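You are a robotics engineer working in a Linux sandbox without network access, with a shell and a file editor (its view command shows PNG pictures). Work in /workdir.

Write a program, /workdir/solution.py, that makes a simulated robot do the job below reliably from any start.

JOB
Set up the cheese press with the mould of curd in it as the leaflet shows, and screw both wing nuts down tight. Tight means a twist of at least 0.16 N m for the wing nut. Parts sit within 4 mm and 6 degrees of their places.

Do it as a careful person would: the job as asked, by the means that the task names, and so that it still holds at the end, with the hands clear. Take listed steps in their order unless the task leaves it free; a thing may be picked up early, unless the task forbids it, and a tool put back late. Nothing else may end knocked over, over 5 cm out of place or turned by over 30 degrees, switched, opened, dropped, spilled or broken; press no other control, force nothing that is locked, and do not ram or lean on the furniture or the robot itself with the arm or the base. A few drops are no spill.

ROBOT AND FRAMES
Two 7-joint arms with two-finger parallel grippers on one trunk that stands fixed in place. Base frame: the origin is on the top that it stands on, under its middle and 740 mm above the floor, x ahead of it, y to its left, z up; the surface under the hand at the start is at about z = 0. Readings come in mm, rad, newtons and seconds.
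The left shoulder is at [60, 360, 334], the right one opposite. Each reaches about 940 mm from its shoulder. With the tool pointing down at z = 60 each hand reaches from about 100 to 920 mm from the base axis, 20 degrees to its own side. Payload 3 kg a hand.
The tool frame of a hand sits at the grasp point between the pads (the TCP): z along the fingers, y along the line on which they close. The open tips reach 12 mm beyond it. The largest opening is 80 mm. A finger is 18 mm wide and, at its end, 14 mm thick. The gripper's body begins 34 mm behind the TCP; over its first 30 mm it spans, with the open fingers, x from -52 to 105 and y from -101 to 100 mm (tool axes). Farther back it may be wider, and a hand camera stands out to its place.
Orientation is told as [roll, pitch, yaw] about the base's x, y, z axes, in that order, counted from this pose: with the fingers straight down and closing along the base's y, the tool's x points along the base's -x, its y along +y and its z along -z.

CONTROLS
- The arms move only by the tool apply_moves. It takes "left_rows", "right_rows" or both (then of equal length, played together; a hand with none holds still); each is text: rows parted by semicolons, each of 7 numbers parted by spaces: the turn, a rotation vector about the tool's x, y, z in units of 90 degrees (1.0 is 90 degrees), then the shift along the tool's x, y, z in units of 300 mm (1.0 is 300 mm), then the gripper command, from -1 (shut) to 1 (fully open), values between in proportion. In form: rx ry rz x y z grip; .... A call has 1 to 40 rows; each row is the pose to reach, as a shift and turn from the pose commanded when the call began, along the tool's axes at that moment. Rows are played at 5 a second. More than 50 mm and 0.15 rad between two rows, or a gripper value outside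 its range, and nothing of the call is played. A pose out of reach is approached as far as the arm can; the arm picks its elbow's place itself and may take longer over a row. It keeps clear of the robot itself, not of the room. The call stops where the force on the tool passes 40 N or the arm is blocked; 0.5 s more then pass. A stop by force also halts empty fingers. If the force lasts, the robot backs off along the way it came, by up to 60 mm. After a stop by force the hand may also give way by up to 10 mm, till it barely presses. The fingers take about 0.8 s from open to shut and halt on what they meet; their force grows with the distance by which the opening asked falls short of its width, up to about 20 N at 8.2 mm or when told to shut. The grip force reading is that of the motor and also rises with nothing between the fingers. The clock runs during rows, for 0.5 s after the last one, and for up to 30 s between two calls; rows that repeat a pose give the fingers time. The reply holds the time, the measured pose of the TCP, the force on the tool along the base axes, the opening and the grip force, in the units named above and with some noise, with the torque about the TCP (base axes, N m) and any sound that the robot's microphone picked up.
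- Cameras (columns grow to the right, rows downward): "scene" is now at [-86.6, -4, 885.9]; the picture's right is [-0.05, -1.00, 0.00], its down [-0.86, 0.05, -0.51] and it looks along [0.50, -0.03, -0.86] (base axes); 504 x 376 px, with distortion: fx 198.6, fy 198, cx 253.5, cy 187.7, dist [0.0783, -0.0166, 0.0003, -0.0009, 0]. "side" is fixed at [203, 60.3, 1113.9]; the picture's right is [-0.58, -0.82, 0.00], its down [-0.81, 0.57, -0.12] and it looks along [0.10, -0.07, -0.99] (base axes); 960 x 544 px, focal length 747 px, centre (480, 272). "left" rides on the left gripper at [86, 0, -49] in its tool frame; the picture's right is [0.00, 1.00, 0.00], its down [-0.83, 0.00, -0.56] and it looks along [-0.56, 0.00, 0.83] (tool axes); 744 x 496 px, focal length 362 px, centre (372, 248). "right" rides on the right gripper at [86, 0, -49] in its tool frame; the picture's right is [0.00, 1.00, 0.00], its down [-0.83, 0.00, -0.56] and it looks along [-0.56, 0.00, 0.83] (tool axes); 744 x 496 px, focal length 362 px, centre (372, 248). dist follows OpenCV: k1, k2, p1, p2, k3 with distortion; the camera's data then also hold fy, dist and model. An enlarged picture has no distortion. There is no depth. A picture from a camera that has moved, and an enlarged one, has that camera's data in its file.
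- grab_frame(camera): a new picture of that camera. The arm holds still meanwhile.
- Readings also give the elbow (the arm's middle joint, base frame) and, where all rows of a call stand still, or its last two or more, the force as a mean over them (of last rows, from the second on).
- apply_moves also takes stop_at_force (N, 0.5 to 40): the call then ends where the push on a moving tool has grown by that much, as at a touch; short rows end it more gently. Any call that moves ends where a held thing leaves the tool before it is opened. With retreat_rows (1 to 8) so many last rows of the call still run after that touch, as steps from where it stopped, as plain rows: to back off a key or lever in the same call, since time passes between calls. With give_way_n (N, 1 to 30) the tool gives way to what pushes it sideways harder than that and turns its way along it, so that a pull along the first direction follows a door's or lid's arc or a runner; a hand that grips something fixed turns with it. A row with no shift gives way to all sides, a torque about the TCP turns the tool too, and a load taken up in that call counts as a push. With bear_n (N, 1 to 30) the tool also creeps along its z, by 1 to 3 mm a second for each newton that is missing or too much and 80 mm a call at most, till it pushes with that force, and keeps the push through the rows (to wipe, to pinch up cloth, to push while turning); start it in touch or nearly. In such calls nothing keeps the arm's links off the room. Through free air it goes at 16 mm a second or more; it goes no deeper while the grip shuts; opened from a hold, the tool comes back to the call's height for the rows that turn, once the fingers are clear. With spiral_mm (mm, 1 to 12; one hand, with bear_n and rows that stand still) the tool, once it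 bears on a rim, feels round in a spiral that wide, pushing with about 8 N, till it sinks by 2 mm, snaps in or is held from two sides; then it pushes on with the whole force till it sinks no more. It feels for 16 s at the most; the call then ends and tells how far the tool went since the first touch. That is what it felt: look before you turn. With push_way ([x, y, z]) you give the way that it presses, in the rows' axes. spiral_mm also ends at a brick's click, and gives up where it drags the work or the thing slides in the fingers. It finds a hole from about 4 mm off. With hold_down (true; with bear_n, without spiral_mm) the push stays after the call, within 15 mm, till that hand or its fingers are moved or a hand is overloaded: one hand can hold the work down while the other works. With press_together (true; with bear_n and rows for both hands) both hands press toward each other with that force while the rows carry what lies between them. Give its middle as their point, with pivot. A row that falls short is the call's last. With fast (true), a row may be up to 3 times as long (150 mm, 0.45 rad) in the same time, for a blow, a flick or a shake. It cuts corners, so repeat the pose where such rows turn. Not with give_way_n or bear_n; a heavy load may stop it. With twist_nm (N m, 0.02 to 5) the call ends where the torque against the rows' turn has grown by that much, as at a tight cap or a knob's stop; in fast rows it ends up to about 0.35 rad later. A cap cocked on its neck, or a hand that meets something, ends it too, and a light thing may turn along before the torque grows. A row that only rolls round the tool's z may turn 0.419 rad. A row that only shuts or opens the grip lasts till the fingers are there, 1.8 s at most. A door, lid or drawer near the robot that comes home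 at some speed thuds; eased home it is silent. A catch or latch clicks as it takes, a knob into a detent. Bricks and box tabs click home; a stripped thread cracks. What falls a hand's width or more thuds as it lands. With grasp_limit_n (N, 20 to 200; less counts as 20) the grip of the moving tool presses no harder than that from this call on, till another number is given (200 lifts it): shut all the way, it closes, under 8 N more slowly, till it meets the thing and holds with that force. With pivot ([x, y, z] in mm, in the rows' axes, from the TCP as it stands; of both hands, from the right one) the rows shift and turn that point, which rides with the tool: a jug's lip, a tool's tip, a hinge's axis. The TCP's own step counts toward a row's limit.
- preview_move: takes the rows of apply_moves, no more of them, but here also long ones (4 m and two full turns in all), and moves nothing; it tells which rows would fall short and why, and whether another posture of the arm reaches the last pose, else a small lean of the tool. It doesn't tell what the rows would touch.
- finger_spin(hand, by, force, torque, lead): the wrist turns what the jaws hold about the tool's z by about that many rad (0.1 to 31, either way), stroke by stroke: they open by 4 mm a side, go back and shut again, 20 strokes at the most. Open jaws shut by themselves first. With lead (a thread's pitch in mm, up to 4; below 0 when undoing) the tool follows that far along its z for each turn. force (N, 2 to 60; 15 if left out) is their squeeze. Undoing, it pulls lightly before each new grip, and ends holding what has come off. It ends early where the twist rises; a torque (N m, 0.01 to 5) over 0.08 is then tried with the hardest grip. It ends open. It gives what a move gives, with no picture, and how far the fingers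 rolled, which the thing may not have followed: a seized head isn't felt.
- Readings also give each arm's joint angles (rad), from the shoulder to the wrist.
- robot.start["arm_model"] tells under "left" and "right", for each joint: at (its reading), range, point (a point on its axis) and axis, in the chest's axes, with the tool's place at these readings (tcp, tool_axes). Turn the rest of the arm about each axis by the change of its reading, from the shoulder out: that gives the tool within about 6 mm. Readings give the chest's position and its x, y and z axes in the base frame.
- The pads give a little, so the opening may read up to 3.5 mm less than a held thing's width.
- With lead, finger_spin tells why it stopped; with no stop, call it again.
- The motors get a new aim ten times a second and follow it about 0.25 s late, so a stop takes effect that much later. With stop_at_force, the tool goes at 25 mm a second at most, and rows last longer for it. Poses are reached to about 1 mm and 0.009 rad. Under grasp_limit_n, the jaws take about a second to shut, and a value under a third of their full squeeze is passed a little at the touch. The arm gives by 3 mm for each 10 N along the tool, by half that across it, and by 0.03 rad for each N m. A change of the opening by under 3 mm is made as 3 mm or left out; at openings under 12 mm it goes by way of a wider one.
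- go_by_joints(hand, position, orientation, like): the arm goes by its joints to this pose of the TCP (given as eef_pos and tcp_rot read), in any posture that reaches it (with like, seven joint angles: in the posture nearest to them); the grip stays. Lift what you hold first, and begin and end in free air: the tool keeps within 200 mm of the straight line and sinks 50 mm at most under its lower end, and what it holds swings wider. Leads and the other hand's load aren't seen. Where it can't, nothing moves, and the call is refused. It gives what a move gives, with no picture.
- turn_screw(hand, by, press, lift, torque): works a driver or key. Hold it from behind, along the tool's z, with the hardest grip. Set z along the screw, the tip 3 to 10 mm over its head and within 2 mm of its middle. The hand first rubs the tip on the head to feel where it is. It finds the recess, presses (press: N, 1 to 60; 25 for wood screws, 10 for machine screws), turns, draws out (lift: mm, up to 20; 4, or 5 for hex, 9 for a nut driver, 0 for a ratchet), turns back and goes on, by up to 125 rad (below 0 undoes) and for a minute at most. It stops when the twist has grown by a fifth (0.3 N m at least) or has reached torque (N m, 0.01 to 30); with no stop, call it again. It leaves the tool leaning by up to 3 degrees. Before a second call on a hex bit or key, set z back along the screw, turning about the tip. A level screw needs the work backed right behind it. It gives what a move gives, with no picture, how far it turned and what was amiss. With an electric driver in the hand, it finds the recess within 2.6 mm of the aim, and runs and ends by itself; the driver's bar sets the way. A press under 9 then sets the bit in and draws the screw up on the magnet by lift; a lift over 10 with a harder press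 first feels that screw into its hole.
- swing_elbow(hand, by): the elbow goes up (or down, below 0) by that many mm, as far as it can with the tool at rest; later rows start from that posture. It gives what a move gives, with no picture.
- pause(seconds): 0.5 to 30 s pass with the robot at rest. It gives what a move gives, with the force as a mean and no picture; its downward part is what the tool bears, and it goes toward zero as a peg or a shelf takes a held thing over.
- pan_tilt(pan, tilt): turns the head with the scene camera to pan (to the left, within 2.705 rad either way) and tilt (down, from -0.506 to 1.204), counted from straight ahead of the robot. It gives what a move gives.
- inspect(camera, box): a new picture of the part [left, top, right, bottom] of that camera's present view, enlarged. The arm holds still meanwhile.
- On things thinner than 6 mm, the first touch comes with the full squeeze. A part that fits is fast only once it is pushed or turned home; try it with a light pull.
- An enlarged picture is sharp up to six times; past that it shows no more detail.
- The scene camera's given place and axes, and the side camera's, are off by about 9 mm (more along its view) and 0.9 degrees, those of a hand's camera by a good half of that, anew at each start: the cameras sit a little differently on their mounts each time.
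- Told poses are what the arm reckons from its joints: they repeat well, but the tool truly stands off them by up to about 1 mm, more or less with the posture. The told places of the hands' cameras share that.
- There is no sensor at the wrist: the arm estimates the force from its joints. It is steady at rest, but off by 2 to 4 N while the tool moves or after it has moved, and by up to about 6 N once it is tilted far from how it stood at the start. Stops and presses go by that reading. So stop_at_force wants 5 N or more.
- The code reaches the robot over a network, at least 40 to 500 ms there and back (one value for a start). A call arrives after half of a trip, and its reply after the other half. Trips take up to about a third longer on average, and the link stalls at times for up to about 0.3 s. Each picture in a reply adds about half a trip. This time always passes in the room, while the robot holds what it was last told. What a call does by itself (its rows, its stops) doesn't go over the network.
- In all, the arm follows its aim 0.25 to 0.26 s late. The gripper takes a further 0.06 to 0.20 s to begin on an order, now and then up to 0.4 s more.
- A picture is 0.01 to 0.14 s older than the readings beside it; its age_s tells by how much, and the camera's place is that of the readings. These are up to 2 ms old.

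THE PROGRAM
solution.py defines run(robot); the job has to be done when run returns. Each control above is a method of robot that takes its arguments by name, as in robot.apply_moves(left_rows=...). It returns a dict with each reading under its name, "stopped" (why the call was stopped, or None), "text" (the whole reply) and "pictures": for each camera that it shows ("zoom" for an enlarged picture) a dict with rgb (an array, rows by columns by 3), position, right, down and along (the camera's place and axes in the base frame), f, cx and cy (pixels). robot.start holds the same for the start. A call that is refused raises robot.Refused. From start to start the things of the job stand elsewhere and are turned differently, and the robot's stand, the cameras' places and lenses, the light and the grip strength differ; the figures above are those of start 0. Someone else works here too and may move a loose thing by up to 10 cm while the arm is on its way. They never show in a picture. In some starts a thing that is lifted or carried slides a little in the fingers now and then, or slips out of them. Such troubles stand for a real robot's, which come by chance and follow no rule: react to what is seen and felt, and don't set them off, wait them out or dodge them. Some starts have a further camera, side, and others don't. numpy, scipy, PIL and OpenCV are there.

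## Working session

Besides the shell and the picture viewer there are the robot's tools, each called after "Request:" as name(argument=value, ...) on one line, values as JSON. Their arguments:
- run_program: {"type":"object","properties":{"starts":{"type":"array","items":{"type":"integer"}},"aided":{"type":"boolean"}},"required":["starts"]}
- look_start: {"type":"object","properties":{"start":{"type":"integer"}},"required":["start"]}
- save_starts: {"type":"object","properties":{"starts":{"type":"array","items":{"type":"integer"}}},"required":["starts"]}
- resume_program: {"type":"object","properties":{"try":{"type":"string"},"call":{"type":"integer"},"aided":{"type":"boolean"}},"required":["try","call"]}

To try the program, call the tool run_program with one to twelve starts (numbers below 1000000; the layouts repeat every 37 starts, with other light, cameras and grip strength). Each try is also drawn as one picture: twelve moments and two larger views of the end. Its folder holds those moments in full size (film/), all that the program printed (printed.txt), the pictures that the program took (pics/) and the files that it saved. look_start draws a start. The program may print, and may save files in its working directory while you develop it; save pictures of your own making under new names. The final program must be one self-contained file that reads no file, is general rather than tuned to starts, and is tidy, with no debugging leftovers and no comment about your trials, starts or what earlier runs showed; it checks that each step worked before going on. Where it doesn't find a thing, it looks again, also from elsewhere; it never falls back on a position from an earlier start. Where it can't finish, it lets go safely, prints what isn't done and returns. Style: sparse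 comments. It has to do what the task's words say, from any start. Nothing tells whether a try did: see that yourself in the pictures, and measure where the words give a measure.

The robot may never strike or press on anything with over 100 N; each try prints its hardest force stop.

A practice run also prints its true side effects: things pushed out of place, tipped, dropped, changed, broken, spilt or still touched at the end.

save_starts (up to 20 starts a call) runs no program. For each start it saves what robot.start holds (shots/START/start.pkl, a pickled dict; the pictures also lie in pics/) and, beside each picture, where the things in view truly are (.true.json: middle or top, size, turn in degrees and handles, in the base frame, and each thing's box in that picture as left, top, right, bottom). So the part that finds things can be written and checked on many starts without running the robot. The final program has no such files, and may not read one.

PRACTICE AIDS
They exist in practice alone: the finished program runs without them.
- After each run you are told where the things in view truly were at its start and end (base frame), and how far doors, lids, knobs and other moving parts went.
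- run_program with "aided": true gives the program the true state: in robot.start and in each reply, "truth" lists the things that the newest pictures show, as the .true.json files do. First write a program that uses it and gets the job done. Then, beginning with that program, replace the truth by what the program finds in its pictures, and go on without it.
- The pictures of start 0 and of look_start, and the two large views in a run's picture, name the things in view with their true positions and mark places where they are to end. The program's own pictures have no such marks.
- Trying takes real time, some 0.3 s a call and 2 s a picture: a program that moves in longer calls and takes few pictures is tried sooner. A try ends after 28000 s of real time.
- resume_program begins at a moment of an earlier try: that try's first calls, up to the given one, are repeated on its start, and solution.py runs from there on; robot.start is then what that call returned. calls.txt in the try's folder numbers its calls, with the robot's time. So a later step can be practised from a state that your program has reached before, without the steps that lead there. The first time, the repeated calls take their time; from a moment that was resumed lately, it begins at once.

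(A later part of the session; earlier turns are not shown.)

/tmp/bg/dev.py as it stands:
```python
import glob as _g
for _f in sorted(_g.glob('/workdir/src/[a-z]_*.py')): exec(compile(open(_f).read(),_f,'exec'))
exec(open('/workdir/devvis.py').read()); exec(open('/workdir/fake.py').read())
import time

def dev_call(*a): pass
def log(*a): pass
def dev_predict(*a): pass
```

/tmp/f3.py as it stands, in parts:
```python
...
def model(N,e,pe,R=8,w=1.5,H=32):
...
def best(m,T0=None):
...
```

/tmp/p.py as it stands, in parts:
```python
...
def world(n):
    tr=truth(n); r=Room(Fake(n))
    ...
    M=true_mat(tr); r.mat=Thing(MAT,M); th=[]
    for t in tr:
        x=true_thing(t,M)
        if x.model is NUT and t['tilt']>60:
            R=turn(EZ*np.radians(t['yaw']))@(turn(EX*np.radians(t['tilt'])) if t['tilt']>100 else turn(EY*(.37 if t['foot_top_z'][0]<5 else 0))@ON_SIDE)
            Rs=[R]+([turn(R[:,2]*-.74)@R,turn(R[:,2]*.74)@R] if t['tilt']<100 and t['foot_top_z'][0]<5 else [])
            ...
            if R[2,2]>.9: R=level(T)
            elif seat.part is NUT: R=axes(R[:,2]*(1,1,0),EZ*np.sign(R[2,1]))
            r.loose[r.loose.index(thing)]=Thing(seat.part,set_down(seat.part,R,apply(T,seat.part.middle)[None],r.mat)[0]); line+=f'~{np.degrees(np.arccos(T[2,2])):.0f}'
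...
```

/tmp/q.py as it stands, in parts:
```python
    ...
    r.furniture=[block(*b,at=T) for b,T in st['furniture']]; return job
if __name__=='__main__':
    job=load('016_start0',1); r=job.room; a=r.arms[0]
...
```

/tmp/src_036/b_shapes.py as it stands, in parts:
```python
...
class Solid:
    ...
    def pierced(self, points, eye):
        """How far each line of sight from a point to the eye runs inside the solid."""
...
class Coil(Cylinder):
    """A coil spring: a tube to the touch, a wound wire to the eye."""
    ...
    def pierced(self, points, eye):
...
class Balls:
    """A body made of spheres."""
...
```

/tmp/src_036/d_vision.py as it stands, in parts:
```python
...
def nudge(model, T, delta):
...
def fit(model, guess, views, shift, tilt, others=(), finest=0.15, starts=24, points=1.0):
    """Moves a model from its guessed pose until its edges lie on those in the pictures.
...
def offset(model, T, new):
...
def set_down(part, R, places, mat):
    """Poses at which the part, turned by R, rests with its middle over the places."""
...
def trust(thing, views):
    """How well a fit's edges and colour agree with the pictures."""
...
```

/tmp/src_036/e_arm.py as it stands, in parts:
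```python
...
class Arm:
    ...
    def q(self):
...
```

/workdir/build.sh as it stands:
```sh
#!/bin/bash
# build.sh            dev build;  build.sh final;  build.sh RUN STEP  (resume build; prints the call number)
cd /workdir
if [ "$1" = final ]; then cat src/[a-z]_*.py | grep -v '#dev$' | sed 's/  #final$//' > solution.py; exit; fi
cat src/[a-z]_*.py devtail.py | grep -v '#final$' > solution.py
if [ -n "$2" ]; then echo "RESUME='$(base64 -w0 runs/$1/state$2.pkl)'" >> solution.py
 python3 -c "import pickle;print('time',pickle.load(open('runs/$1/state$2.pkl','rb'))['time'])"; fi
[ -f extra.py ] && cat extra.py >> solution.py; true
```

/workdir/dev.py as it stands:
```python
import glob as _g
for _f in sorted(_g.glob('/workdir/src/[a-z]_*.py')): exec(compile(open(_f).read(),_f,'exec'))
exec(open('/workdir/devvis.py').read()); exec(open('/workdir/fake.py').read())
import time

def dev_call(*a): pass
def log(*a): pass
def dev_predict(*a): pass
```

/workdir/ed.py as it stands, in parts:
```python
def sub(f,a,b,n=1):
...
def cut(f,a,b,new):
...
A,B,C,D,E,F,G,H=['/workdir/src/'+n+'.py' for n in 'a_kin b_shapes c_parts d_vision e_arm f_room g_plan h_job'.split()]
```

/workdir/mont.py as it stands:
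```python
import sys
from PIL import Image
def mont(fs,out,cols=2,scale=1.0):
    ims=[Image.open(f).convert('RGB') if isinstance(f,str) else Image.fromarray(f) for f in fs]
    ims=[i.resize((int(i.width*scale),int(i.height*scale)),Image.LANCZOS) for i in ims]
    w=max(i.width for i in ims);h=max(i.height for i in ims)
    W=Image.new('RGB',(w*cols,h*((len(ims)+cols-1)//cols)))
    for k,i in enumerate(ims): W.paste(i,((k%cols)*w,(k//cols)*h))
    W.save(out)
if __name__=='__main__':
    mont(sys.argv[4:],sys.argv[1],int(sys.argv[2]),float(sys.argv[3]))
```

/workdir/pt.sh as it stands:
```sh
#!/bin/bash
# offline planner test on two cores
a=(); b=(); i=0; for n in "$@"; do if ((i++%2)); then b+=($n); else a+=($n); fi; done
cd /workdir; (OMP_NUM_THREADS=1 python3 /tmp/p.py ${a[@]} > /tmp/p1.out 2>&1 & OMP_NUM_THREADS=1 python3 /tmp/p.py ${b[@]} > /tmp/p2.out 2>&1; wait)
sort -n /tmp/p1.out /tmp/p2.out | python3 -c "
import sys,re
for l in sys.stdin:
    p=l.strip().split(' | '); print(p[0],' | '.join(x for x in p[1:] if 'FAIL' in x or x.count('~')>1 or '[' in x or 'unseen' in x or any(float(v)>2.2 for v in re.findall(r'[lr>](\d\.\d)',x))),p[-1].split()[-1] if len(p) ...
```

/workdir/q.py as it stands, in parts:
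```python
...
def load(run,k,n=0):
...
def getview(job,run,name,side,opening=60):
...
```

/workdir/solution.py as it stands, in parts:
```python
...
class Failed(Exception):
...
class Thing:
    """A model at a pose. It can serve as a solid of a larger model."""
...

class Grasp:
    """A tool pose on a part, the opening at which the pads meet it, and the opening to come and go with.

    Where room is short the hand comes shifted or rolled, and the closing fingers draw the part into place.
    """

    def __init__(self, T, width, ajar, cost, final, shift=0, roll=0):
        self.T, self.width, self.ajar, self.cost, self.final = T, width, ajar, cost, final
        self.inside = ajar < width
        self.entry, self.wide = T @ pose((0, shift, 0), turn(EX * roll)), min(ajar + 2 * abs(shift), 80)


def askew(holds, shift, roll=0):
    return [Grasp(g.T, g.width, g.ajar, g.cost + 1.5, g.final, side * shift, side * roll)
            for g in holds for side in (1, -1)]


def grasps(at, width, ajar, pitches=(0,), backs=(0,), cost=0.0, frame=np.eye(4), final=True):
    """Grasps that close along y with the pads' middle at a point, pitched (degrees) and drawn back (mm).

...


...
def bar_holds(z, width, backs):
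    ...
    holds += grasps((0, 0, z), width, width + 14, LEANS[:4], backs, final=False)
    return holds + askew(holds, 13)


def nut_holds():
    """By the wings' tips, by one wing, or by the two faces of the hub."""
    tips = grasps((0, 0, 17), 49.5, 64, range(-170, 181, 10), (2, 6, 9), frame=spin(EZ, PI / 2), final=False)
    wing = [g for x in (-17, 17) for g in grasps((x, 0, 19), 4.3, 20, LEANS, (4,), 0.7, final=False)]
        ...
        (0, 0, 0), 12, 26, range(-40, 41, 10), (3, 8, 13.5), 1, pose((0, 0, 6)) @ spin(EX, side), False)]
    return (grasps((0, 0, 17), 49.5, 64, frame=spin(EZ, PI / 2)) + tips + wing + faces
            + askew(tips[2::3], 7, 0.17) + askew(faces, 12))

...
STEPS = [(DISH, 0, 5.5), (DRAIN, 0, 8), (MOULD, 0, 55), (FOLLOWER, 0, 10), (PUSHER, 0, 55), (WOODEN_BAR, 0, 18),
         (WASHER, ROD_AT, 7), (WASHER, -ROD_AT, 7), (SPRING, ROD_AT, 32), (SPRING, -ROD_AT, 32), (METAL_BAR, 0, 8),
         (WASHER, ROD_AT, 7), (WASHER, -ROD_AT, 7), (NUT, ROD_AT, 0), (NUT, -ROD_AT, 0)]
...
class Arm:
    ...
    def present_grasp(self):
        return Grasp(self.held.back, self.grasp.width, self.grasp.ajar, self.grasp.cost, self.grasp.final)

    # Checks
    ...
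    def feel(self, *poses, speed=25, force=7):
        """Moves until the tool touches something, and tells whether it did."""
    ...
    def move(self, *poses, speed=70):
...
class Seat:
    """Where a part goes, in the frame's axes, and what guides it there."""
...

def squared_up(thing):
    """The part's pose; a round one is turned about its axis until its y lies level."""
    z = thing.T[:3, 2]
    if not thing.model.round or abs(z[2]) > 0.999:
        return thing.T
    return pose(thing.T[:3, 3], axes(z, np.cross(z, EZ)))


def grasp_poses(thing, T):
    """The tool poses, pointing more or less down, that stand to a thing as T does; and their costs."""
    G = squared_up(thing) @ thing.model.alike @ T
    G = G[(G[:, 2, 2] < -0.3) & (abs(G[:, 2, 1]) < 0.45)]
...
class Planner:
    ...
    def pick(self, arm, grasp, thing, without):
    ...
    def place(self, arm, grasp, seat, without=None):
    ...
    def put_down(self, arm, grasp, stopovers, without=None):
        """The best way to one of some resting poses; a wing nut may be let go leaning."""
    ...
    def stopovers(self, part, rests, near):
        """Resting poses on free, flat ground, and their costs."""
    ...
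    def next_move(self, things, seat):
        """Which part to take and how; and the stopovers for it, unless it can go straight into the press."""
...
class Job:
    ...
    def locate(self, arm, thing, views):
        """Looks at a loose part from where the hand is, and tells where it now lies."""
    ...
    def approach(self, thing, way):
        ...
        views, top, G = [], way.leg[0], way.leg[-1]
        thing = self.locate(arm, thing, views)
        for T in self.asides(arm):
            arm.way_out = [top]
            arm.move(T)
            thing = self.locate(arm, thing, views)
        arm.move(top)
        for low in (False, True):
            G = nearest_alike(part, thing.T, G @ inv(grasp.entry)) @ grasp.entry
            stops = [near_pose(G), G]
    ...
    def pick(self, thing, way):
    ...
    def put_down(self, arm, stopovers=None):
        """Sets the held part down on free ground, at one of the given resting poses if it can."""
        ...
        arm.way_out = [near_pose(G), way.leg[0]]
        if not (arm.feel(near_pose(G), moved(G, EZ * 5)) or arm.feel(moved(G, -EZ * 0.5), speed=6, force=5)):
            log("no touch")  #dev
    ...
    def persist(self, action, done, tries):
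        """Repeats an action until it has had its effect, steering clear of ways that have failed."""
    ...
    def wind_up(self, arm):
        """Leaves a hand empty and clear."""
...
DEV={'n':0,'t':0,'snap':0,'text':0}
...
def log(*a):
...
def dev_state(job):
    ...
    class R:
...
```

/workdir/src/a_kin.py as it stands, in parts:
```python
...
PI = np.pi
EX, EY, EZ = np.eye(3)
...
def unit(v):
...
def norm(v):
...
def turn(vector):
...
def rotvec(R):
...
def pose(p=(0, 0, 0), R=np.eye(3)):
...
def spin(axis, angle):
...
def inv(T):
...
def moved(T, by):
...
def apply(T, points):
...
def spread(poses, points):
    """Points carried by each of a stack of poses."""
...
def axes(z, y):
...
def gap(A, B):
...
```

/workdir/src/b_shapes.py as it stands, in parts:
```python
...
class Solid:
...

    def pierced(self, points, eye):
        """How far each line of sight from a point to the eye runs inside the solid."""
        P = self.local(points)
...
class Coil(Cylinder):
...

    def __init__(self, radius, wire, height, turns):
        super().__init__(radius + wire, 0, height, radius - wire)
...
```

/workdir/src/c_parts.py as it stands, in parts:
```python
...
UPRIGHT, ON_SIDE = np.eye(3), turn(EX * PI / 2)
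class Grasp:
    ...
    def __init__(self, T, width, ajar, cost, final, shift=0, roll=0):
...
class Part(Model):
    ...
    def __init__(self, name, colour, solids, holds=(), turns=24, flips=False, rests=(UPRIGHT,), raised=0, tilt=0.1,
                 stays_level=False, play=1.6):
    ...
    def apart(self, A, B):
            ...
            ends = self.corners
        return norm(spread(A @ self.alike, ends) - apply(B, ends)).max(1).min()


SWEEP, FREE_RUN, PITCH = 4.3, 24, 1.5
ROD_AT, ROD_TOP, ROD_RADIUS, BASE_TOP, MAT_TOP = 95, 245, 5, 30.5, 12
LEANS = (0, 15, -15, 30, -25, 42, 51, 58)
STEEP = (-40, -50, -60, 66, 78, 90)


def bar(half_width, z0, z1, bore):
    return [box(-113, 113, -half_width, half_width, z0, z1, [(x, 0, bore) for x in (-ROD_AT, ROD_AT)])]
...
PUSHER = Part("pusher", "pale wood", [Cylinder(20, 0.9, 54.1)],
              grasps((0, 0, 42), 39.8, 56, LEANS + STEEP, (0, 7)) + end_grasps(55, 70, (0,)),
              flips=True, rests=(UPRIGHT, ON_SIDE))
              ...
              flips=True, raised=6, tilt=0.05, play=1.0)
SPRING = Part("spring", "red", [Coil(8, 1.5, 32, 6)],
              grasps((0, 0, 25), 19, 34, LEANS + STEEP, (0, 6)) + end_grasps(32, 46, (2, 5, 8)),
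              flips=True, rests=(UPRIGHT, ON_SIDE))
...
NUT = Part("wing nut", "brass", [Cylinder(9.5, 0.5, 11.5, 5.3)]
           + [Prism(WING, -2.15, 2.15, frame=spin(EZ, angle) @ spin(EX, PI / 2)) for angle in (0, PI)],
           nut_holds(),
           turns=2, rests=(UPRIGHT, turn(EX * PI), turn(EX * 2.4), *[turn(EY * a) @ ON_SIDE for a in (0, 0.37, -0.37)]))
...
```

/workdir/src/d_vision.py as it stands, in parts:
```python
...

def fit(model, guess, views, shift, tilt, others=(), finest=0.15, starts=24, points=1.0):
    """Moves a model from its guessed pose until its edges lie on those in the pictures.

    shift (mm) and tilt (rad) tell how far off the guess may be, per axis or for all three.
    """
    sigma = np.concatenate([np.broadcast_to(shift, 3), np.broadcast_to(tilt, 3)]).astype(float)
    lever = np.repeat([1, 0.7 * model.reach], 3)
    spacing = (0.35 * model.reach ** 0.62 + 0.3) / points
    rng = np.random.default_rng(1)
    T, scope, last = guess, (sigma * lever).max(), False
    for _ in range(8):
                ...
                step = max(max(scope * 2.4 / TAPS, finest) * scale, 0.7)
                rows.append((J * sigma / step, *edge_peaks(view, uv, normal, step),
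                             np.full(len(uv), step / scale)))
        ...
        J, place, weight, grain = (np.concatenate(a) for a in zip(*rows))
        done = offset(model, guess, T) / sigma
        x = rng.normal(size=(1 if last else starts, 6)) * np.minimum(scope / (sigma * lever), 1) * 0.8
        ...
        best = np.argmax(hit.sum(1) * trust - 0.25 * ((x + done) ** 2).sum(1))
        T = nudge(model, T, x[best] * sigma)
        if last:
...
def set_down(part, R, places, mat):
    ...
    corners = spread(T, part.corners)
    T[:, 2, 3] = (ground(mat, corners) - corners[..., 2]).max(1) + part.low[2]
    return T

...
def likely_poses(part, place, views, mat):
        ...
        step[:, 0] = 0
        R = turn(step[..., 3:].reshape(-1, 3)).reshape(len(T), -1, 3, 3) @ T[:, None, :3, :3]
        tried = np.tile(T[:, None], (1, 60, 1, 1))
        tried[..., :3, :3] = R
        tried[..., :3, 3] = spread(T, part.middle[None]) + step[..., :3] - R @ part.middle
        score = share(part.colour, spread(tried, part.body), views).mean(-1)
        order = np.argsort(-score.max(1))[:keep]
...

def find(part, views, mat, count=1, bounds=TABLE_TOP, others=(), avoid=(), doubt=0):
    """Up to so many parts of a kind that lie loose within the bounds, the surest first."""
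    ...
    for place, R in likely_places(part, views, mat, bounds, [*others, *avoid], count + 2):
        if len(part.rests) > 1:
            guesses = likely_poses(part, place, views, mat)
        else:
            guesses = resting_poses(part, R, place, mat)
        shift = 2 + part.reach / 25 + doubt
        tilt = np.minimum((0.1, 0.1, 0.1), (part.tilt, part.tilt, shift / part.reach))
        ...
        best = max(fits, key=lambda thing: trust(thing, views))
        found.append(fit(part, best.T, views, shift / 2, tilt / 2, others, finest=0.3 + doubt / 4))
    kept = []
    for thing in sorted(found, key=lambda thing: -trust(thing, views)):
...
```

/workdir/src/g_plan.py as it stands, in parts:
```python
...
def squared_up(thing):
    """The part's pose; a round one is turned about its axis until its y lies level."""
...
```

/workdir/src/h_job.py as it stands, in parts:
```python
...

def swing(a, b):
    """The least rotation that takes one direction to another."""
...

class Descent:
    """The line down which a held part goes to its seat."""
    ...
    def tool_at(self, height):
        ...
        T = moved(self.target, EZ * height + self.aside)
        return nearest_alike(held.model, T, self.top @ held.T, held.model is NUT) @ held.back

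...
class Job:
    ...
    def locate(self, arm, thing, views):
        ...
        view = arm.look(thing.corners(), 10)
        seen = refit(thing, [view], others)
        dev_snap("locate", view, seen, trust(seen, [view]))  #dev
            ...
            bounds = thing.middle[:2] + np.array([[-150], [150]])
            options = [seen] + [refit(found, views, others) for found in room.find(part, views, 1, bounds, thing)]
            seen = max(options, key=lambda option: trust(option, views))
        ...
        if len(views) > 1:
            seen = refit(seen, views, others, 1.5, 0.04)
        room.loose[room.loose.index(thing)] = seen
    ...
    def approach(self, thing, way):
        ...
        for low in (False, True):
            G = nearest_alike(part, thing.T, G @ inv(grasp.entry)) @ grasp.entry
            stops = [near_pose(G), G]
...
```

View /tmp/m.png

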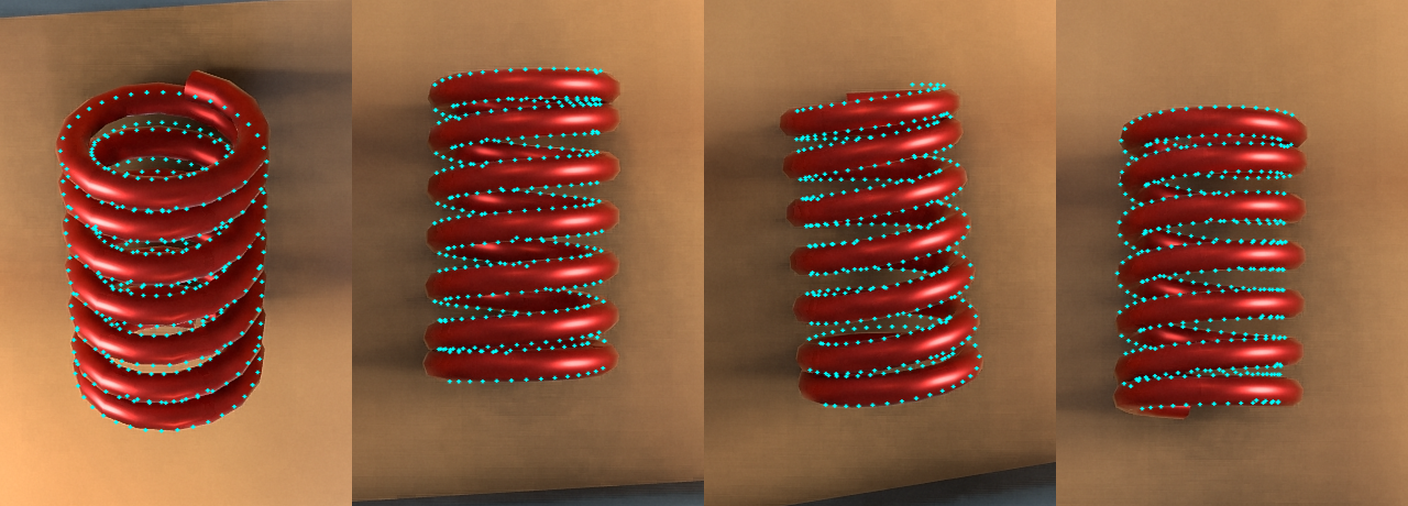

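```bash
cd /workdir && ls surveys | head -40 | tr '\n' ' '; ls surveys/* | head -20 | tr '\n' ' '; echo; ls runs/038_start3 | grep -v jpg | tr '\n' ' '; echo; cat /tmp/t.py | head -40; cat devvis.py; ls /tmp/*.py; du -sh runs; df -h . | tail -1
```

```text
37.npy 37.pkl 38.npy 38.pkl 39.npy 39.pkl 41.npy 41.pkl 43.npy 43.pkl 47.npy 47.pkl 49.npy 49.pkl 50.npy 50.pkl 63.npy 63.pkl 71.npy 71.pkl surveys/37.npy surveys/37.pkl surveys/38.npy surveys/38.pkl surveys/39.npy surveys/39.pkl surveys/41.npy surveys/41.pkl surveys/43.npy surveys/43.pkl surveys/47.npy surveys/47.pkl surveys/49.npy surveys/49.pkl surveys/50.npy surveys/50.pkl surveys/63.npy surveys/63.pkl surveys/71.npy surveys/71.pkl 
calls.txt film film.png log.txt pics printed.txt solution.py state0.pkl state1.pkl state2.pkl state3.pkl state4.pkl state5.pkl state6.pkl state7.pkl state8.pkl state9.pkl 
exec(open('dev.py').read())
for n in [int(a) for a in sys.argv[1:]] or SURVEYS:
    t0=time.time(); d,cams,V=survey(n,False); M=true_mat(d['truth']); true=[true_thing(t,M) for t in d['truth']]
    mat=find(MAT,V,None,doubt=5)[0]; mat=Thing(MAT,moved(mat.T,-EZ*mat.T[2,3])); [c.balance(V,mat) for c in cams]
    things=[mat]
    for p in (FRAME,DISH,DRAIN,FOLLOWER,WOODEN_BAR): things+=find(p,V,mat,others=things[1:],doubt=4)
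    for doubt in (8,2): things=calibrate(cams,V,things,doubt)
    mat=things[0]; t1=time.time(); print(n,'mat',(mat.T-M)[:3,3].round(1),[(inv(m)@c.mount)[:3,3].round(1) for m,c in zip(np.load(f'surveys/{n}.npy'),cams)],round(t1-t0,1))
    got=[]; line=''
    for p,k in ((FRAME,1),(MOULD,1),(DISH,1),(DRAIN,1),(FOLLOWER,1),(WOODEN_BAR,1),(METAL_BAR,1),(PUSHER,1),(WASHER,4),(SPRING,2),(NUT,2)):
        f=find(p,V,mat,k+1,others=got); got+=f[:k]; line+=f' | {p.name[:4]}'
        for i,g in enumerate(f):
            e=min(norm(g.middle-t.middle) for t in true if t.model is p); line+=(f' {trust(g,V):.2f}/{e:.1f}' if i<k else f' ({trust(g,V):.2f})')+('!!' if e>3 and i<k else '')
        if len(f)<k: line+=' MISSING'
    print(line,round(time.time()-t1,1))
import json,glob,os,pickle,sys
from PIL import Image
from mont import mont
np.set_printoptions(suppress=True,linewidth=170,precision=3)
def loadv(f,fix=np.eye(4)):
    c=json.load(open(f[:-4]+'.json')); c['rgb']=np.array(Image.open(f).convert('RGB')); return View(c,camera_pose(c),Camera(fix))
def draw(view,items,k=1,others=(),crop=0,sp=None):
    im=cv2.resize(view.rgb,None,fx=k,fy=k,interpolation=cv2.INTER_CUBIC); allp=[]
    for t in items:
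        uv,n,J=edge_points(t.model,t.T,view,[o for o in others if o is not t],sp or (0.35*t.model.reach**.62+.3)/1.5); allp.append(uv)
        for p in uv: cv2.circle(im,tuple((((p+.5)*k-.5)*16).astype(int)),12,(255,0,255),-1,cv2.LINE_AA,4)
    if crop:
        c=view.project(items[0].middle)[0]*k; im=cv2.getRectSubPix(im,(crop,crop),tuple(map(float,np.rint(c)+.5)))
    return im
KIND={'cheese press frame':FRAME,'whey dish':DISH,'drain plate':DRAIN,'mould of curd':MOULD,'round follower':FOLLOWER,'pusher block':PUSHER,'wooden press bar':WOODEN_BAR,'metal top bar':METAL_BAR,'thick washer':WASHER,'pressure spring':SPRING,'wing nut':NUT}
def true_mat(truth):
    w=[t for t in truth if 'wooden' in t['name']][0]['centre']; m=[t for t in truth if 'metal' in t['name']][0]['centre']
    a=np.arctan2(-(w[0]-m[0]),w[1]-m[1]); return pose(((w[0]+m[0])/2,(w[1]+m[1])/2,0),turn(EZ*a))
def true_thing(t,mat=None):
    m=KIND[t['name']]; R=turn(EZ*np.radians(t['yaw'])); tl=np.radians(t['tilt'])
    if m in(PUSHER,SPRING) and t['tilt']>60: R=R@turn(EY*PI/2)
    elif m is NUT and t['tilt']>60: R=R@ON_SIDE
    elif t['tilt']>3 and mat is not None:
        R=turn(mat[:3,1]*tl*np.sign(t['centre'][0]-mat[0,3]))@R
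    return Thing(m,pose(np.array(t['centre'])-R@m.middle,R))
def survey(n,cal=True):
    d=pickle.load(open(f'/workdir/surveys/{n}.pkl','rb')); cams={s:Camera([v[3] for v in d['views'] if v[0]==s][0]) for s in('left','right')}
    if cal and os.path.exists(f'/workdir/surveys/{n}.npy'):
        for c,m in zip(cams.values(),np.load(f'/workdir/surveys/{n}.npy')): c.mount=m
    return d,list(cams.values()),[View(v[1],v[2],cams[v[0]],[Thing(fingers(80),v[2])]) for v in d['views']]
SURVEYS=sorted(int(os.path.basename(f)[:-4]) for f in glob.glob('/workdir/surveys/*.pkl'))
/tmp/c.py
/tmp/d.py
/tmp/d2.py
/tmp/d3.py
/tmp/d4.py
/tmp/e.py
/tmp/f1.py
/tmp/f2.py
/tmp/f3.py
/tmp/m.py
/tmp/map.py
/tmp/o.py
/tmp/p.py
/tmp/q.py
/tmp/q2.py
/tmp/r.py
/tmp/t.py
/tmp/x.py
1.6G	runs
/dev/vda        252G  3.3G   78G   5% /
```

```bash
cd /workdir && awk '/=== STEP 14/{p=1} p' runs/038_start5/log.txt | cut -c1-170 | grep -v "posture\|drift" | head -64
```

```text
[884] === STEP 14 wing nut
[893]   s155 locate 0.48/85 0.45
[894]   s156 locate 0.56/86 0.54
[896]   s157 locate 0.45/91 0.43
[898] SETBACK the way to the wing nut isn't free
[910]   s158 locate 0.62/98 0.56
[912]   s159 locate 0.69/95 0.63
[914]   s160 locate 0.61/94 0.57
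[918]   s161 locate 0.63/98 0.58
[920] pick wing nut left [495.63 458.71  20.97] tilt 89.98 pitch 70.00
[923] opening 12.00 49.50
[925] SETBACK the fingers missed the wing nut
[947]   s162 locate 0.06/90 0.04
[947]   s163 search 0.47/92 0.45
[947] SETBACK the wing nut has moved
[954]   s164 locate 0.60/99 0.56
[955]   s165 locate 0.67/96 0.65
[957]   s166 locate 0.60/92 0.57
[959] SETBACK the way to the wing nut isn't free
[964]   s167 locate 0.63/99 0.59
[965]   s168 locate 0.66/96 0.64
[967]   s169 locate 0.63/93 0.62
[971]   s170 locate 0.71/97 0.68
[974] pick wing nut left [498.05 437.86  21.09] tilt 90.20 pitch 70.00
[976]   stop apply_moves the held thing left the tool; the commanded pose i [-0.4  0.9  2.7] [-0.24  0.42  0.26 -2.43 -2.09  3.    2.43]
[976] SETBACK the left arm stopped: stopped in row 1 (left hand): the held thing left the tool; the commanded pose is now the measured one
[993]   s171 locate 0.28/98 0.25
[993]   s172 search 0.53/89 0.48
[993] SETBACK the wing nut has moved
[1004]   s173 locate 0.59/81 0.55
[1006]   s174 locate 0.56/85 0.53
[1008]   s175 locate 0.59/84 0.54
[1012]   s176 locate 0.53/93 0.50
[1015] pick wing nut left [502.   441.56  19.91] tilt 121.03 pitch 60.00
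[1017] opening 49.00 49.50
[1021]   s177 hold 0.56/84 0.56 [-0.25 -0.4   0.04 -0.14 -0.28  0.13]
[1028] no touch
[1030] put down wing nut [370.37 600.4   10.02] [0. 1. 0.]
[1047]   s178 locate 0.54/97 0.47
[1049]   s179 locate 0.64/97 0.53
[1051]   s180 locate 0.62/99 0.55
[1052] SETBACK the way to the wing nut isn't free
[1061]   s181 locate 0.59/100 0.51
[1063]   s182 locate 0.61/96 0.51
[1065]   s183 locate 0.64/95 0.57
[1069]   s184 locate 0.63/98 0.52
[1072] pick wing nut left [372.31 602.29   8.85] tilt 90.40 pitch 70.00
[1074] opening 12.00 49.50
[1075] SETBACK the fingers missed the wing nut
[1102]   s185 locate 0.06/69 0.03
[1102]   s186 search 0.53/92 0.50
[1102] SETBACK the wing nut has moved
[1112]   s187 locate 0.54/99 0.49
[1114]   s188 locate 0.55/92 0.50
[1116]   s189 locate 0.62/97 0.57
[1120]   s190 locate 0.59/97 0.52
[1122] pick wing nut left [392.99 601.15   9.3 ] tilt 90.25 pitch 80.00
[1124] opening 12.20 49.50
[1126] SETBACK the fingers missed the wing nut
[1153]   s191 locate 0.04/69 0.02
[1153]   s192 search 0.53/91 0.50
[1153] SETBACK the wing nut has moved
[1164]   s193 locate 0.57/99 0.52
[1165]   s194 locate 0.56/93 0.49
```

```bash
cd /workdir && python3 mont.py /tmp/m.png 3 0.55 runs/038_start5/s{158,161,163,170,172,176,184,186,190}.jpg
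```

```text
(no output)
```

View /tmp/m.png

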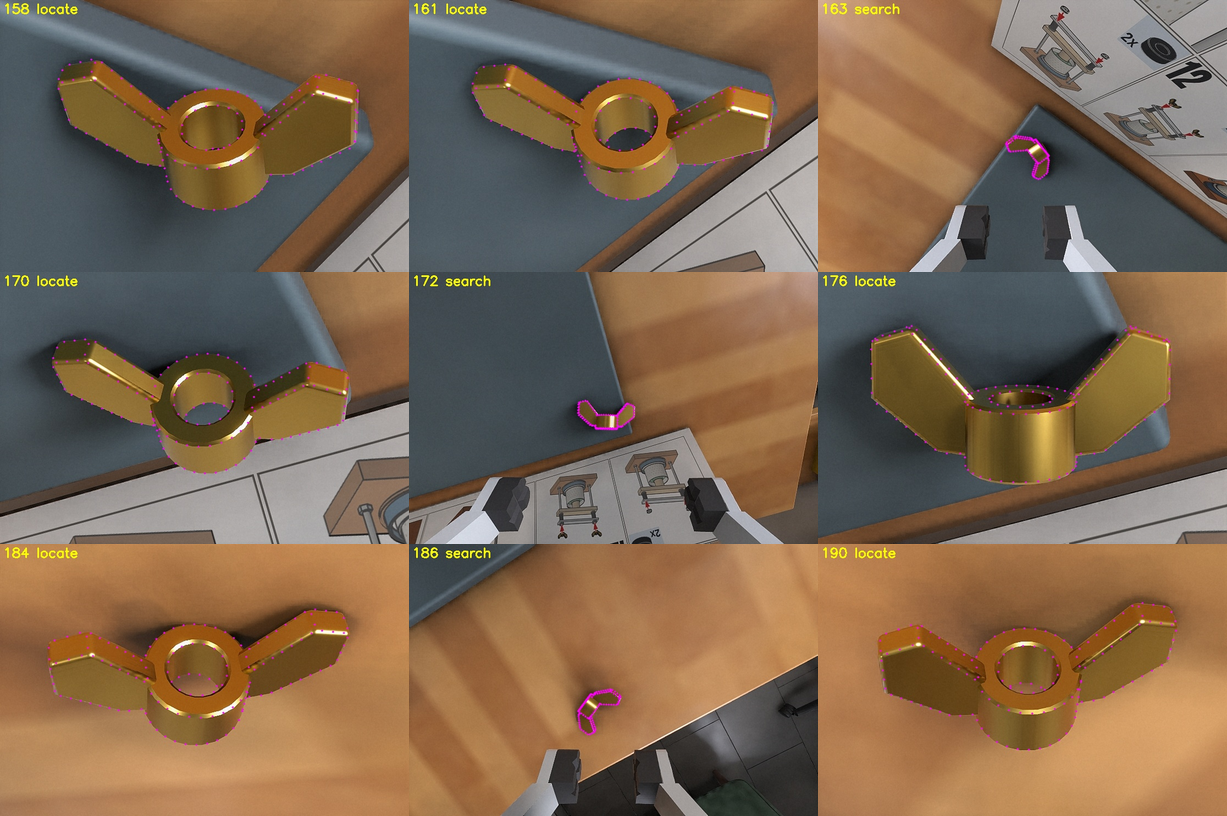

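```bash
cd /workdir && sed -n 1,100p src/a_kin.py; cat ed.py
```

```text
"""Sets up the cheese press as the leaflet shows and tightens both wing nuts.

Lengths are in mm, poses are 4x4 matrices in the base frame.
"""
import itertools
from contextlib import suppress

import cv2
import numpy as np
from scipy import ndimage
from scipy.optimize import least_squares
from scipy.sparse.csgraph import dijkstra
from scipy.spatial.distance import cdist
from scipy.spatial.transform import Rotation

PI = np.pi
EX, EY, EZ = np.eye(3)
DOWN = np.diag([-1.0, 1.0, -1.0])


class Failed(Exception):
    pass


# ---------------------------------------------------------------- geometry

def unit(v):
    v = np.asarray(v, float)
    return v / np.maximum(np.linalg.norm(v, axis=-1, keepdims=True), 1e-12)


def norm(v):
    return np.linalg.norm(v, axis=-1)


def turn(vector):
    return Rotation.from_rotvec(np.asarray(vector, float)).as_matrix()


def rotvec(R):
    return Rotation.from_matrix(R).as_rotvec()


def pose(p=(0, 0, 0), R=np.eye(3)):
    T = np.eye(4)
    T[:3, :3], T[:3, 3] = R, p
    return T


def spin(axis, angle):
    return pose(R=turn(np.asarray(axis) * angle))


def inv(T):
    return pose(-T[:3, :3].T @ T[:3, 3], T[:3, :3].T)


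def moved(T, by):
    return pose(T[:3, 3] + by, T[:3, :3])


def apply(T, points):
    return np.asarray(points, float) @ T[:3, :3].T + T[:3, 3]


def spread(poses, points):
    """Points carried by each of a stack of poses."""
    return points @ poses[..., :3, :3].swapaxes(-1, -2) + poses[..., None, :3, 3]


def axes(z, y):
    z = unit(z)
    x = unit(np.cross(y, z))
    return np.column_stack([x, np.cross(z, x), z])


def heading(angle):
    angle = np.asarray(angle, float)
    return np.stack([np.cos(angle), np.sin(angle), 0 * angle], -1)


def wrap(angle, period=2 * PI):
    return (angle + period / 2) % period - period / 2


def between(A, B, t):
    w = rotvec(A[:3, :3].T @ B[:3, :3])
    return pose(A[:3, 3] + t * (B[:3, 3] - A[:3, 3]), A[:3, :3] @ turn(w * t))


def gap(A, B):
    return norm(A[:3, 3] - B[:3, 3]), norm(rotvec(A[:3, :3].T @ B[:3, :3]))


# -------------------------------------------------------------- kinematics

LINK_A = [0, 0, 0, 82.5, -82.5, 0, 88]
LINK_D = [0, 0, 316, 0, 384, 0, 0]
LINK_TWIST = [0, -1, 1, 1, -1, 1, 1]
FLANGE = pose((0, 0, 207), np.diag([-1.0, -1.0, 1.0]))
def sub(f,a,b,n=1):
    s=open(f).read(); assert a in s,(f,a); open(f,'w').write(s.replace(a,b,n))
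def cut(f,a,b,new):
    s=open(f).read(); i=s.index(a); j=s.index(b,i) if b else len(s); open(f,'w').write(s[:i]+new+s[j:])
A,B,C,D,E,F,G,H=['/workdir/src/'+n+'.py' for n in 'a_kin b_shapes c_parts d_vision e_arm f_room g_plan h_job'.split()]
```

```bash
cd /workdir && cp -r src /tmp/src_038 && python3 - <<'E'
from ed import *
# coil
cut(B,'    def __init__(self, radius, wire, height, turns):','    def pierced(self, points, eye):\n        return self.core','''    def __init__(self, radius, wire, turns):
        """turns gives the wire's height after so many turns from its middle."""
        counts, heights = np.array(turns).T
        super().__init__(radius + wire, 0, heights[0] + heights[-1], radius - wire)
        t = np.arange(counts[0], counts[-1], 1 / 36)
        self.wire = wire
        self.line = heading(2 * PI * t) * radius + np.outer(np.interp(t, counts, heights), EZ)
        self.core = Balls(self.line, np.full(len(t), 0.85 * wire))

''')
sub(C,'[Coil(8, 1.5, 32, 6)]','[Coil(8.05, 1.47, [(-3.25, 1.45), (-2.25, 4.6), (2.25, 27.4), (3.25, 30.55)])]')
# geometry helpers
cut(H,'def swing(a, b):','class Descent:','')
sub(A,'def heading(angle):','''def level_axes(T):
    """A pose's axes, turned about its z until its y lies level."""
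    return axes(T[:3, 2], np.cross(T[:3, 2], EZ) + 1e-6 * T[:3, 1])


def swing(a, b):
    """The least rotation that takes one direction to another."""
    axis = np.cross(a, b)
    return turn(unit(axis) * np.arctan2(norm(axis), a @ b))


def heading(angle):''')
sub(C,'''        return norm(spread(A @ self.alike, ends) - apply(B, ends)).max(1).min()
''','''        return norm(spread(A @ self.alike, ends) - apply(B, ends)).max(1).min()

    def nearest_alike(self, T, near, spins=False):
        """Of the poses at which the part looks as it does at T, the one nearest to another pose."""
        if not (self.round or spins):
            return min(T @ self.alike, key=lambda option: gap(option, near)[1])
        if self.flip is not None and T[:3, 2] @ near[:3, 2] < 0:
            T = T @ self.flip
        return pose(T[:3, 3], swing(near[:3, 2], T[:3, 2]) @ near[:3, :3])
''')
sub(H,'nearest_alike(held.model, T, self.top','held.model.nearest_alike(T, self.top')
sub(H,'nearest_alike(part, thing.T, G @ inv(grasp.entry))','part.nearest_alike(squared_up(thing), G @ inv(grasp.entry))')
# fit with a frame
sub(D,'starts=24, points=1.0):','starts=24, points=1.0, about=UPRIGHT):')
sub(D,'''how far off the guess may be, per axis or for all three.
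    """
    sigma = np.concatenate([np.broadcast_to(shift, 3), np.broadcast_to(tilt, 3)]).astype(float)
''','''how far off the guess may be, per axis or for all three;
    the tilt counts about the given axes.
    """
    sigma = np.concatenate([np.broadcast_to(shift, 3), np.broadcast_to(tilt, 3)]).astype(float)
    basis = block_diag(UPRIGHT, about)
''')
sub(D,'rows.append((J * sigma / step','rows.append((J @ basis * sigma / step')
sub(D,'done = offset(model, guess, T) / sigma','done = offset(model, guess, T) @ basis / sigma')
sub(D,'nudge(model, T, x[best] * sigma)','nudge(model, T, basis @ (x[best] * sigma))')
sub(D,'T, scope, last = guess, (sigma * lever).max(), False','T, scope, last = guess, min((sigma * lever).max(), widest), False')
sub(D,'about=UPRIGHT):','about=UPRIGHT):')
sub(D,'min((sigma * lever).max(), widest)','(sigma * lever).max()')
sub(A,'from scipy.optimize','from scipy.linalg import block_diag\nfrom scipy.optimize')
sub(D,'.max(1) + part.low[2]\n','.max(1) + part.low[2] * abs(T[:, 2, 2])\n')
sub(D,'''        R = turn(step[..., 3:].reshape(-1, 3)).reshape(len(T), -1, 3, 3) @ T[:, None, :3, :3]
        tried = np.tile(T[:, None], (1, 60, 1, 1))
        tried[..., :3, :3] = R
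        tried[..., :3, 3] = spread(T, part.middle[None]) + step[..., :3] - R @ part.middle
''','''        R = turn(step[..., 3:].reshape(-1, 3)) @ np.repeat(T[:, :3, :3], 60, 0)
        places = spread(T, part.middle[None]) + step[..., :3]
        tried = set_down(part, R, places.reshape(-1, 3), mat).reshape(len(T), 60, 4, 4)
''')
sub(D,'def find(part, views','''def levelled(part, T, mat, eye):
    """The pose at which a part stands or lies level; on the ground if that is known, along the line of sight."""
    z = T[:3, 2]
    T = nudge(part, T, np.r_[0, 0, 0, rotvec(swing(z, unit(z * (EZ if abs(z[2]) > 0.7 else EX + EY))))])
    if mat is None or part.raised:
        return T
    sight = apply(T, part.middle) - eye
    drop = (set_down(part, T[:3, :3], (eye + sight)[None], mat)[0] - T)[2, 3]
    return moved(T, sight * drop / min(sight[2], -30))


def refit(thing, views, others, shift=2.5, tilt=0.06, mat=None, finest=0.15):
    """Fits a part afresh, as standing or lying level where the pictures allow that."""
    part = thing.model
    spins, roll = (4, 0.3) if part is SPRING else (1, tilt)

    def best_fit(guesses, shift, tilts):
        fits = [fit(part, T, views, shift, (*tilts, roll), others, finest, about=level_axes(T)) for T in guesses]
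        return max(fits, key=lambda option: trust(option, views))

    guesses = [thing.T @ spin(EZ, k * PI / 2) for k in range(spins)]
    free = best_fit(guesses, shift, (tilt, tilt))
    pairs = [(T, levelled(part, T, mat, views[-1].eye)) for T in guesses + [free.T]]
    guesses = [level for T, level in pairs if gap(T, level)[1] < (0.45 if mat else 0.015 + 0.8 / part.reach)]
    if not guesses:
        return free
    yaw, rise = tilt if abs(guesses[0][2, 2]) < 0.7 else 1e-4, shift if mat is None or part.raised else 0.3
    level = best_fit(guesses, (shift, shift, rise), (yaw, 1e-4))
    return level if trust(level, views) > 0.9 * trust(free, views) else free


def find(part, views''')
sub(D,'''        found.append(fit(part, best.T, views, shift / 2, tilt / 2, others, finest=0.3 + doubt / 4))
''','''        if len(part.rests) > 1:
            found.append(refit(best, views, others, shift / 2, 0.08, mat, 0.3))
        else:
            found.append(fit(part, best.T, views, shift / 2, tilt / 2, others, finest=0.3 + doubt / 4))
''')
sub(H,'seen = refit(thing, [view], others)','seen = refit(thing, [view], others, mat=room.mat)')
sub(H,'''[refit(found, views, others) for found in room.find(part, views, 1, bounds, thing)]''','''[refit(found, views, others, mat=room.mat)
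                                for found in room.find(part, views, 1, bounds, thing)]''')
sub(H,'seen = refit(seen, views, others, 1.5, 0.04)','seen = refit(seen, views, others, 1.5, 0.04, room.mat)')
E
cat > /tmp/sv.py <<'E'
# survey detection on a run's pictures:  sv.py RUN [parts]
exec(open('/workdir/q.py').read())
def truth(n):
    out=[]
    for f in sorted(glob.glob(f'shots/{n%37}/pics/*.true.json')):
        for t in json.load(open(f))['things']:
            if t['name'] in KIND and not any(o['name']==t['name'] and o['centre']==t['centre'] for o in out): out.append(t)
    return out
def runviews(job,run):
    fs=[f for f in sorted(glob.glob(f'runs/{run}/pics/*.json')) if ('left' in f or 'right' in f) and '000' not in f][:10]
    return [getview(job,run,int(os.path.basename(f)[:3]),'left' if 'left' in f else 'right',80) for f in fs]
if __name__=='__main__':
  for run in sys.argv[1:]:
    n=int(run.split('start')[1]); job=load(run,0,n%37); r=job.room; V=runviews(job,run); tr=truth(n); old=list(r.loose); line=run
    r.loose=[t for t in r.loose if len(t.model.rests)==1]
    for p,k in ((PUSHER,1),(SPRING,2),(NUT,2)):
        t0=time.time(); f=r.find(p,V,k); r.loose+=f; line+=f' | {p.name[:4]} {time.time()-t0:.0f}s'
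        for g in f:
            T=[t for t in tr if KIND[t['name']] is p]
            if not T: continue
            t=min(T,key=lambda t:norm(g.middle-t['centre'])); o=min((x for x in old if x.model is p),key=lambda x:norm(x.middle-g.middle))
            line+=f"  {trust(g,V):.2f} e{norm(g.middle-t['centre']):.1f}({norm(o.middle-t['centre']):.1f}) t{np.degrees(np.arccos(np.clip(g.T[2,2],-1,1))):.0f}/{t['tilt']:.0f}"
    print(line,flush=True)
E
export OMP_NUM_THREADS=1; (python3 /tmp/sv.py 038_start{1,2,3} & python3 /tmp/sv.py 038_start{4,5,6}; wait)
```

```text
038_start1 | push 1s  0.64 e0.6(0.9) t0/0 | spri 4s  0.38 e0.5(0.9) t0/0  0.34 e0.6(0.9) t90/90 | wing 7s  0.52 e0.3(0.5) t0/0  0.44 e0.7(1.2) t90/90
038_start4 | push 2s  0.44 e1.3(1.1) t90/90 | spri 4s  0.38 e1.3(2.4) t0/0  0.27 e1.3(1.4) t0/0 | wing 7s  0.51 e1.5(1.6) t0/0  0.42 e0.6(0.9) t90/90
038_start5 | push 1s  0.60 e1.4(1.0) t90/90 | spri 3s  0.38 e0.2(0.2) t0/0  0.29 e0.4(1.1) t0/0 | wing 7s  0.54 e0.6(0.8) t0/0  0.45 e0.3(0.2) t90/90
038_start2 | push 1s  0.71 e0.6(0.9) t0/0 | spri 4s  0.35 e0.5(1.2) t0/0  0.33 e2.2(3.0) t1/0 | wing 7s  0.36 e0.8(1.4) t0/0  0.34 e1.2(1.2) t90/87
038_start6 | push 1s  0.33 e0.8(0.3) t90/90 | spri 4s  0.29 e1.2(3.9) t90/90  0.26 e1.0(2.7) t90/90 | wing 7s  0.41 e1.3(1.0) t90/90  0.38 e1.1(1.2) t90/90
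038_start3 | push 2s  0.56 e1.6(1.2) t0/0 | spri 5s  0.25 e0.8(1.4) t0/0  0.20 e1.3(3.9) t90/90 | wing 7s  0.43 e0.6(0.6) t0/0  0.37 e0.6(0.7) t90/90
```

```bash
cd /workdir && python3 - <<'E'
from ed import *
cut(G,'def squared_up(thing):','def grasp_poses','''def squared_up(thing):
    """The pose to grasp a part by. One that can roll is taken as if it had rolled until it lay level."""
    part, T = thing.model, thing.T
    level = pose(T[:3, 3], level_axes(T))
    if part is NUT and abs(T[2, 2]) < 0.7:
        level = NUT.nearest_alike(level @ spin(EZ, PI / 2), T)
        return level if gap(level, T)[1] < 0.42 else T
    return level if part.round and abs(T[2, 2]) < 0.999 else T


''')
sub(E,'''        return Grasp(self.held.back, self.grasp.width, self.grasp.ajar, self.grasp.cost, self.grasp.final)
''','''        part, grasp = self.held.model, self.grasp
        T = part.nearest_alike(self.held.T, inv(grasp.T), part is NUT)
        return Grasp(inv(T), grasp.width, grasp.ajar, grasp.cost, grasp.final)
''')
sub(C,'tips = grasps((0, 0, 17), 49.5, 64, range','tips = grasps((0, 0, 15.5), 49.5, 64, range')
sub(C,'''    return (grasps((0, 0, 17), 49.5, 64, frame=spin(EZ, PI / 2)) + tips + wing + faces
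            + askew(tips[2::3], 7, 0.17) + askew(faces, 12))''','''    return grasps((0, 0, 17), 49.5, 64, frame=spin(EZ, PI / 2)) + tips + wing + faces + shifted(faces, 12)''')
cut(C,'class Grasp:','def grasps(','''class Grasp:
    """A tool pose on a part, the opening at which the pads meet it, and the opening to come and go with.

    Where room is short the hand comes shifted, and the closing fingers draw the part into place.
    """

    def __init__(self, T, width, ajar, cost, final, shift=0):
        self.T, self.width, self.ajar, self.cost, self.final = T, width, ajar, cost, final
        self.inside = ajar < width
        self.entry, self.wide = T @ pose(EY * shift), min(ajar + 2 * abs(shift), 80)


def shifted(holds, shift):
    return [Grasp(g.T, g.width, g.ajar, g.cost + 1.5, g.final, side * shift) for g in holds for side in (1, -1)]


''')
sub(C,'holds + askew(holds, 13)','holds + shifted(holds, 13)')
sub(H,'''                thing = self.locate(arm, thing, views)
        return thing, G
''','''                thing = self.locate(arm, thing, views)
        if part is NUT and abs(thing.T[2, 0]) > 0.12 and abs(thing.T[:3, 0] @ G[:3, 1]) > 0.8:
            # One wing's tip lies on the ground, so the fingers have to skim that.
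            touched = arm.feel(moved(G, -EZ * 6), speed=6, force=5)
            log("skim", touched, (arm.T - G)[2, 3], (arm.aim - G)[2, 3])  #dev
            arm.move(moved(G, EZ * ((arm.T - G)[2, 3] + 0.5)))
        return thing, G
''')
sub(H,'arm.feel(moved(G, -EZ * 0.5), speed=6, force=5)','arm.feel(moved(G, -EZ), speed=6, force=5)')
E
cat > extra.py <<'E'

def run(robot):
    job=Job(robot); room=job.room; P=job.planner
    job.persist(room.take_in, lambda: room.loose, 4); dev_state(job)
    for k in (8,9,13,14,4):
        room.stacked=[]
        for j in range(k): room.stacked.append(Thing(STEPS[j][0],Seat(j,room.stacked).T))
        seat=Seat(k,room.stacked); done=DEV.setdefault('done',[]); log('=== STEP',k,seat.part.name); fin=[]
        def go():
            arm=next((a for a in room.arms if a.held),None)
            if arm: return job.put_down(arm)
            things=[t for t in room.loose if t.model is seat.part and all(norm(t.middle-d)>20 for d in done)]
            if not things: raise Failed('lost')
            up=[t for t in things if abs(t.T[2,2])>.99 and t.middle[0]>250]
            if up and not DEV.get('hop'): done.append(up[0].middle); fin.append(1); return
            thing,way,stop=P.next_move(things if not DEV.get('hop') else [min(things,key=lambda t:norm(t.middle-DEV['hop'][0]))],seat)
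            job.pick(thing,way)
            if stop is None:
                log('can place',P.place(way.arm,way.arm.present_grasp(),seat).cost)
                job.put_down(way.arm,P.stopovers(seat.part,[UPRIGHT],thing.middle)); done.append(room.loose[-1].middle); fin.append(1); DEV['hop']=None
            else:
                job.put_down(way.arm,stop); DEV['hop']=[room.loose[-1].middle]
        try: job.persist(go,lambda:fin,8)
        except Failed as e: log('SETBACK FAILED',e); DEV['hop']=None
    for arm in room.arms: job.wind_up(arm)
E
./build.sh; python3 -c "exec(open('solution.py').read())"; cat > /tmp/pp.py <<'E'
s=open('/tmp/p.py').read()
s=s.replace("elif seat.part is NUT: R=axes(R[:,2]*(1,1,0),EZ*np.sign(R[2,1]))","elif seat.part is NUT: R=axes(R[:,2]*(1,1,0),EZ*np.sign(R[2,1]))@turn(EZ*.3)")
s=s.replace("turn(EY*(.37 if","turn(EY*(.3 if").replace("-.74","-.6").replace("*.74","*.6")
open('/tmp/p.py','w').write(s)
E
python3 /tmp/pp.py; cp /tmp/p.py /workdir/p_offline.py; timeout 560 ./pt.sh 1 2 3 4 5 6 7 8 9 10
```

```text
1   41
2  wing l0.8p0~90 l1.2p-40~11 l0.5p0>1.2 [26s] 58 58
3   53
4   36
5   32
6  spri r2.5p0~90 r1.0p66>0.6 54
7   42
8   34
9  wing l2.3p0~90 l1.2p70~23 l0.4p0>1.7 [16s] 52 52
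10  wing FAIL@[495. 372.  11.] 43 43
```

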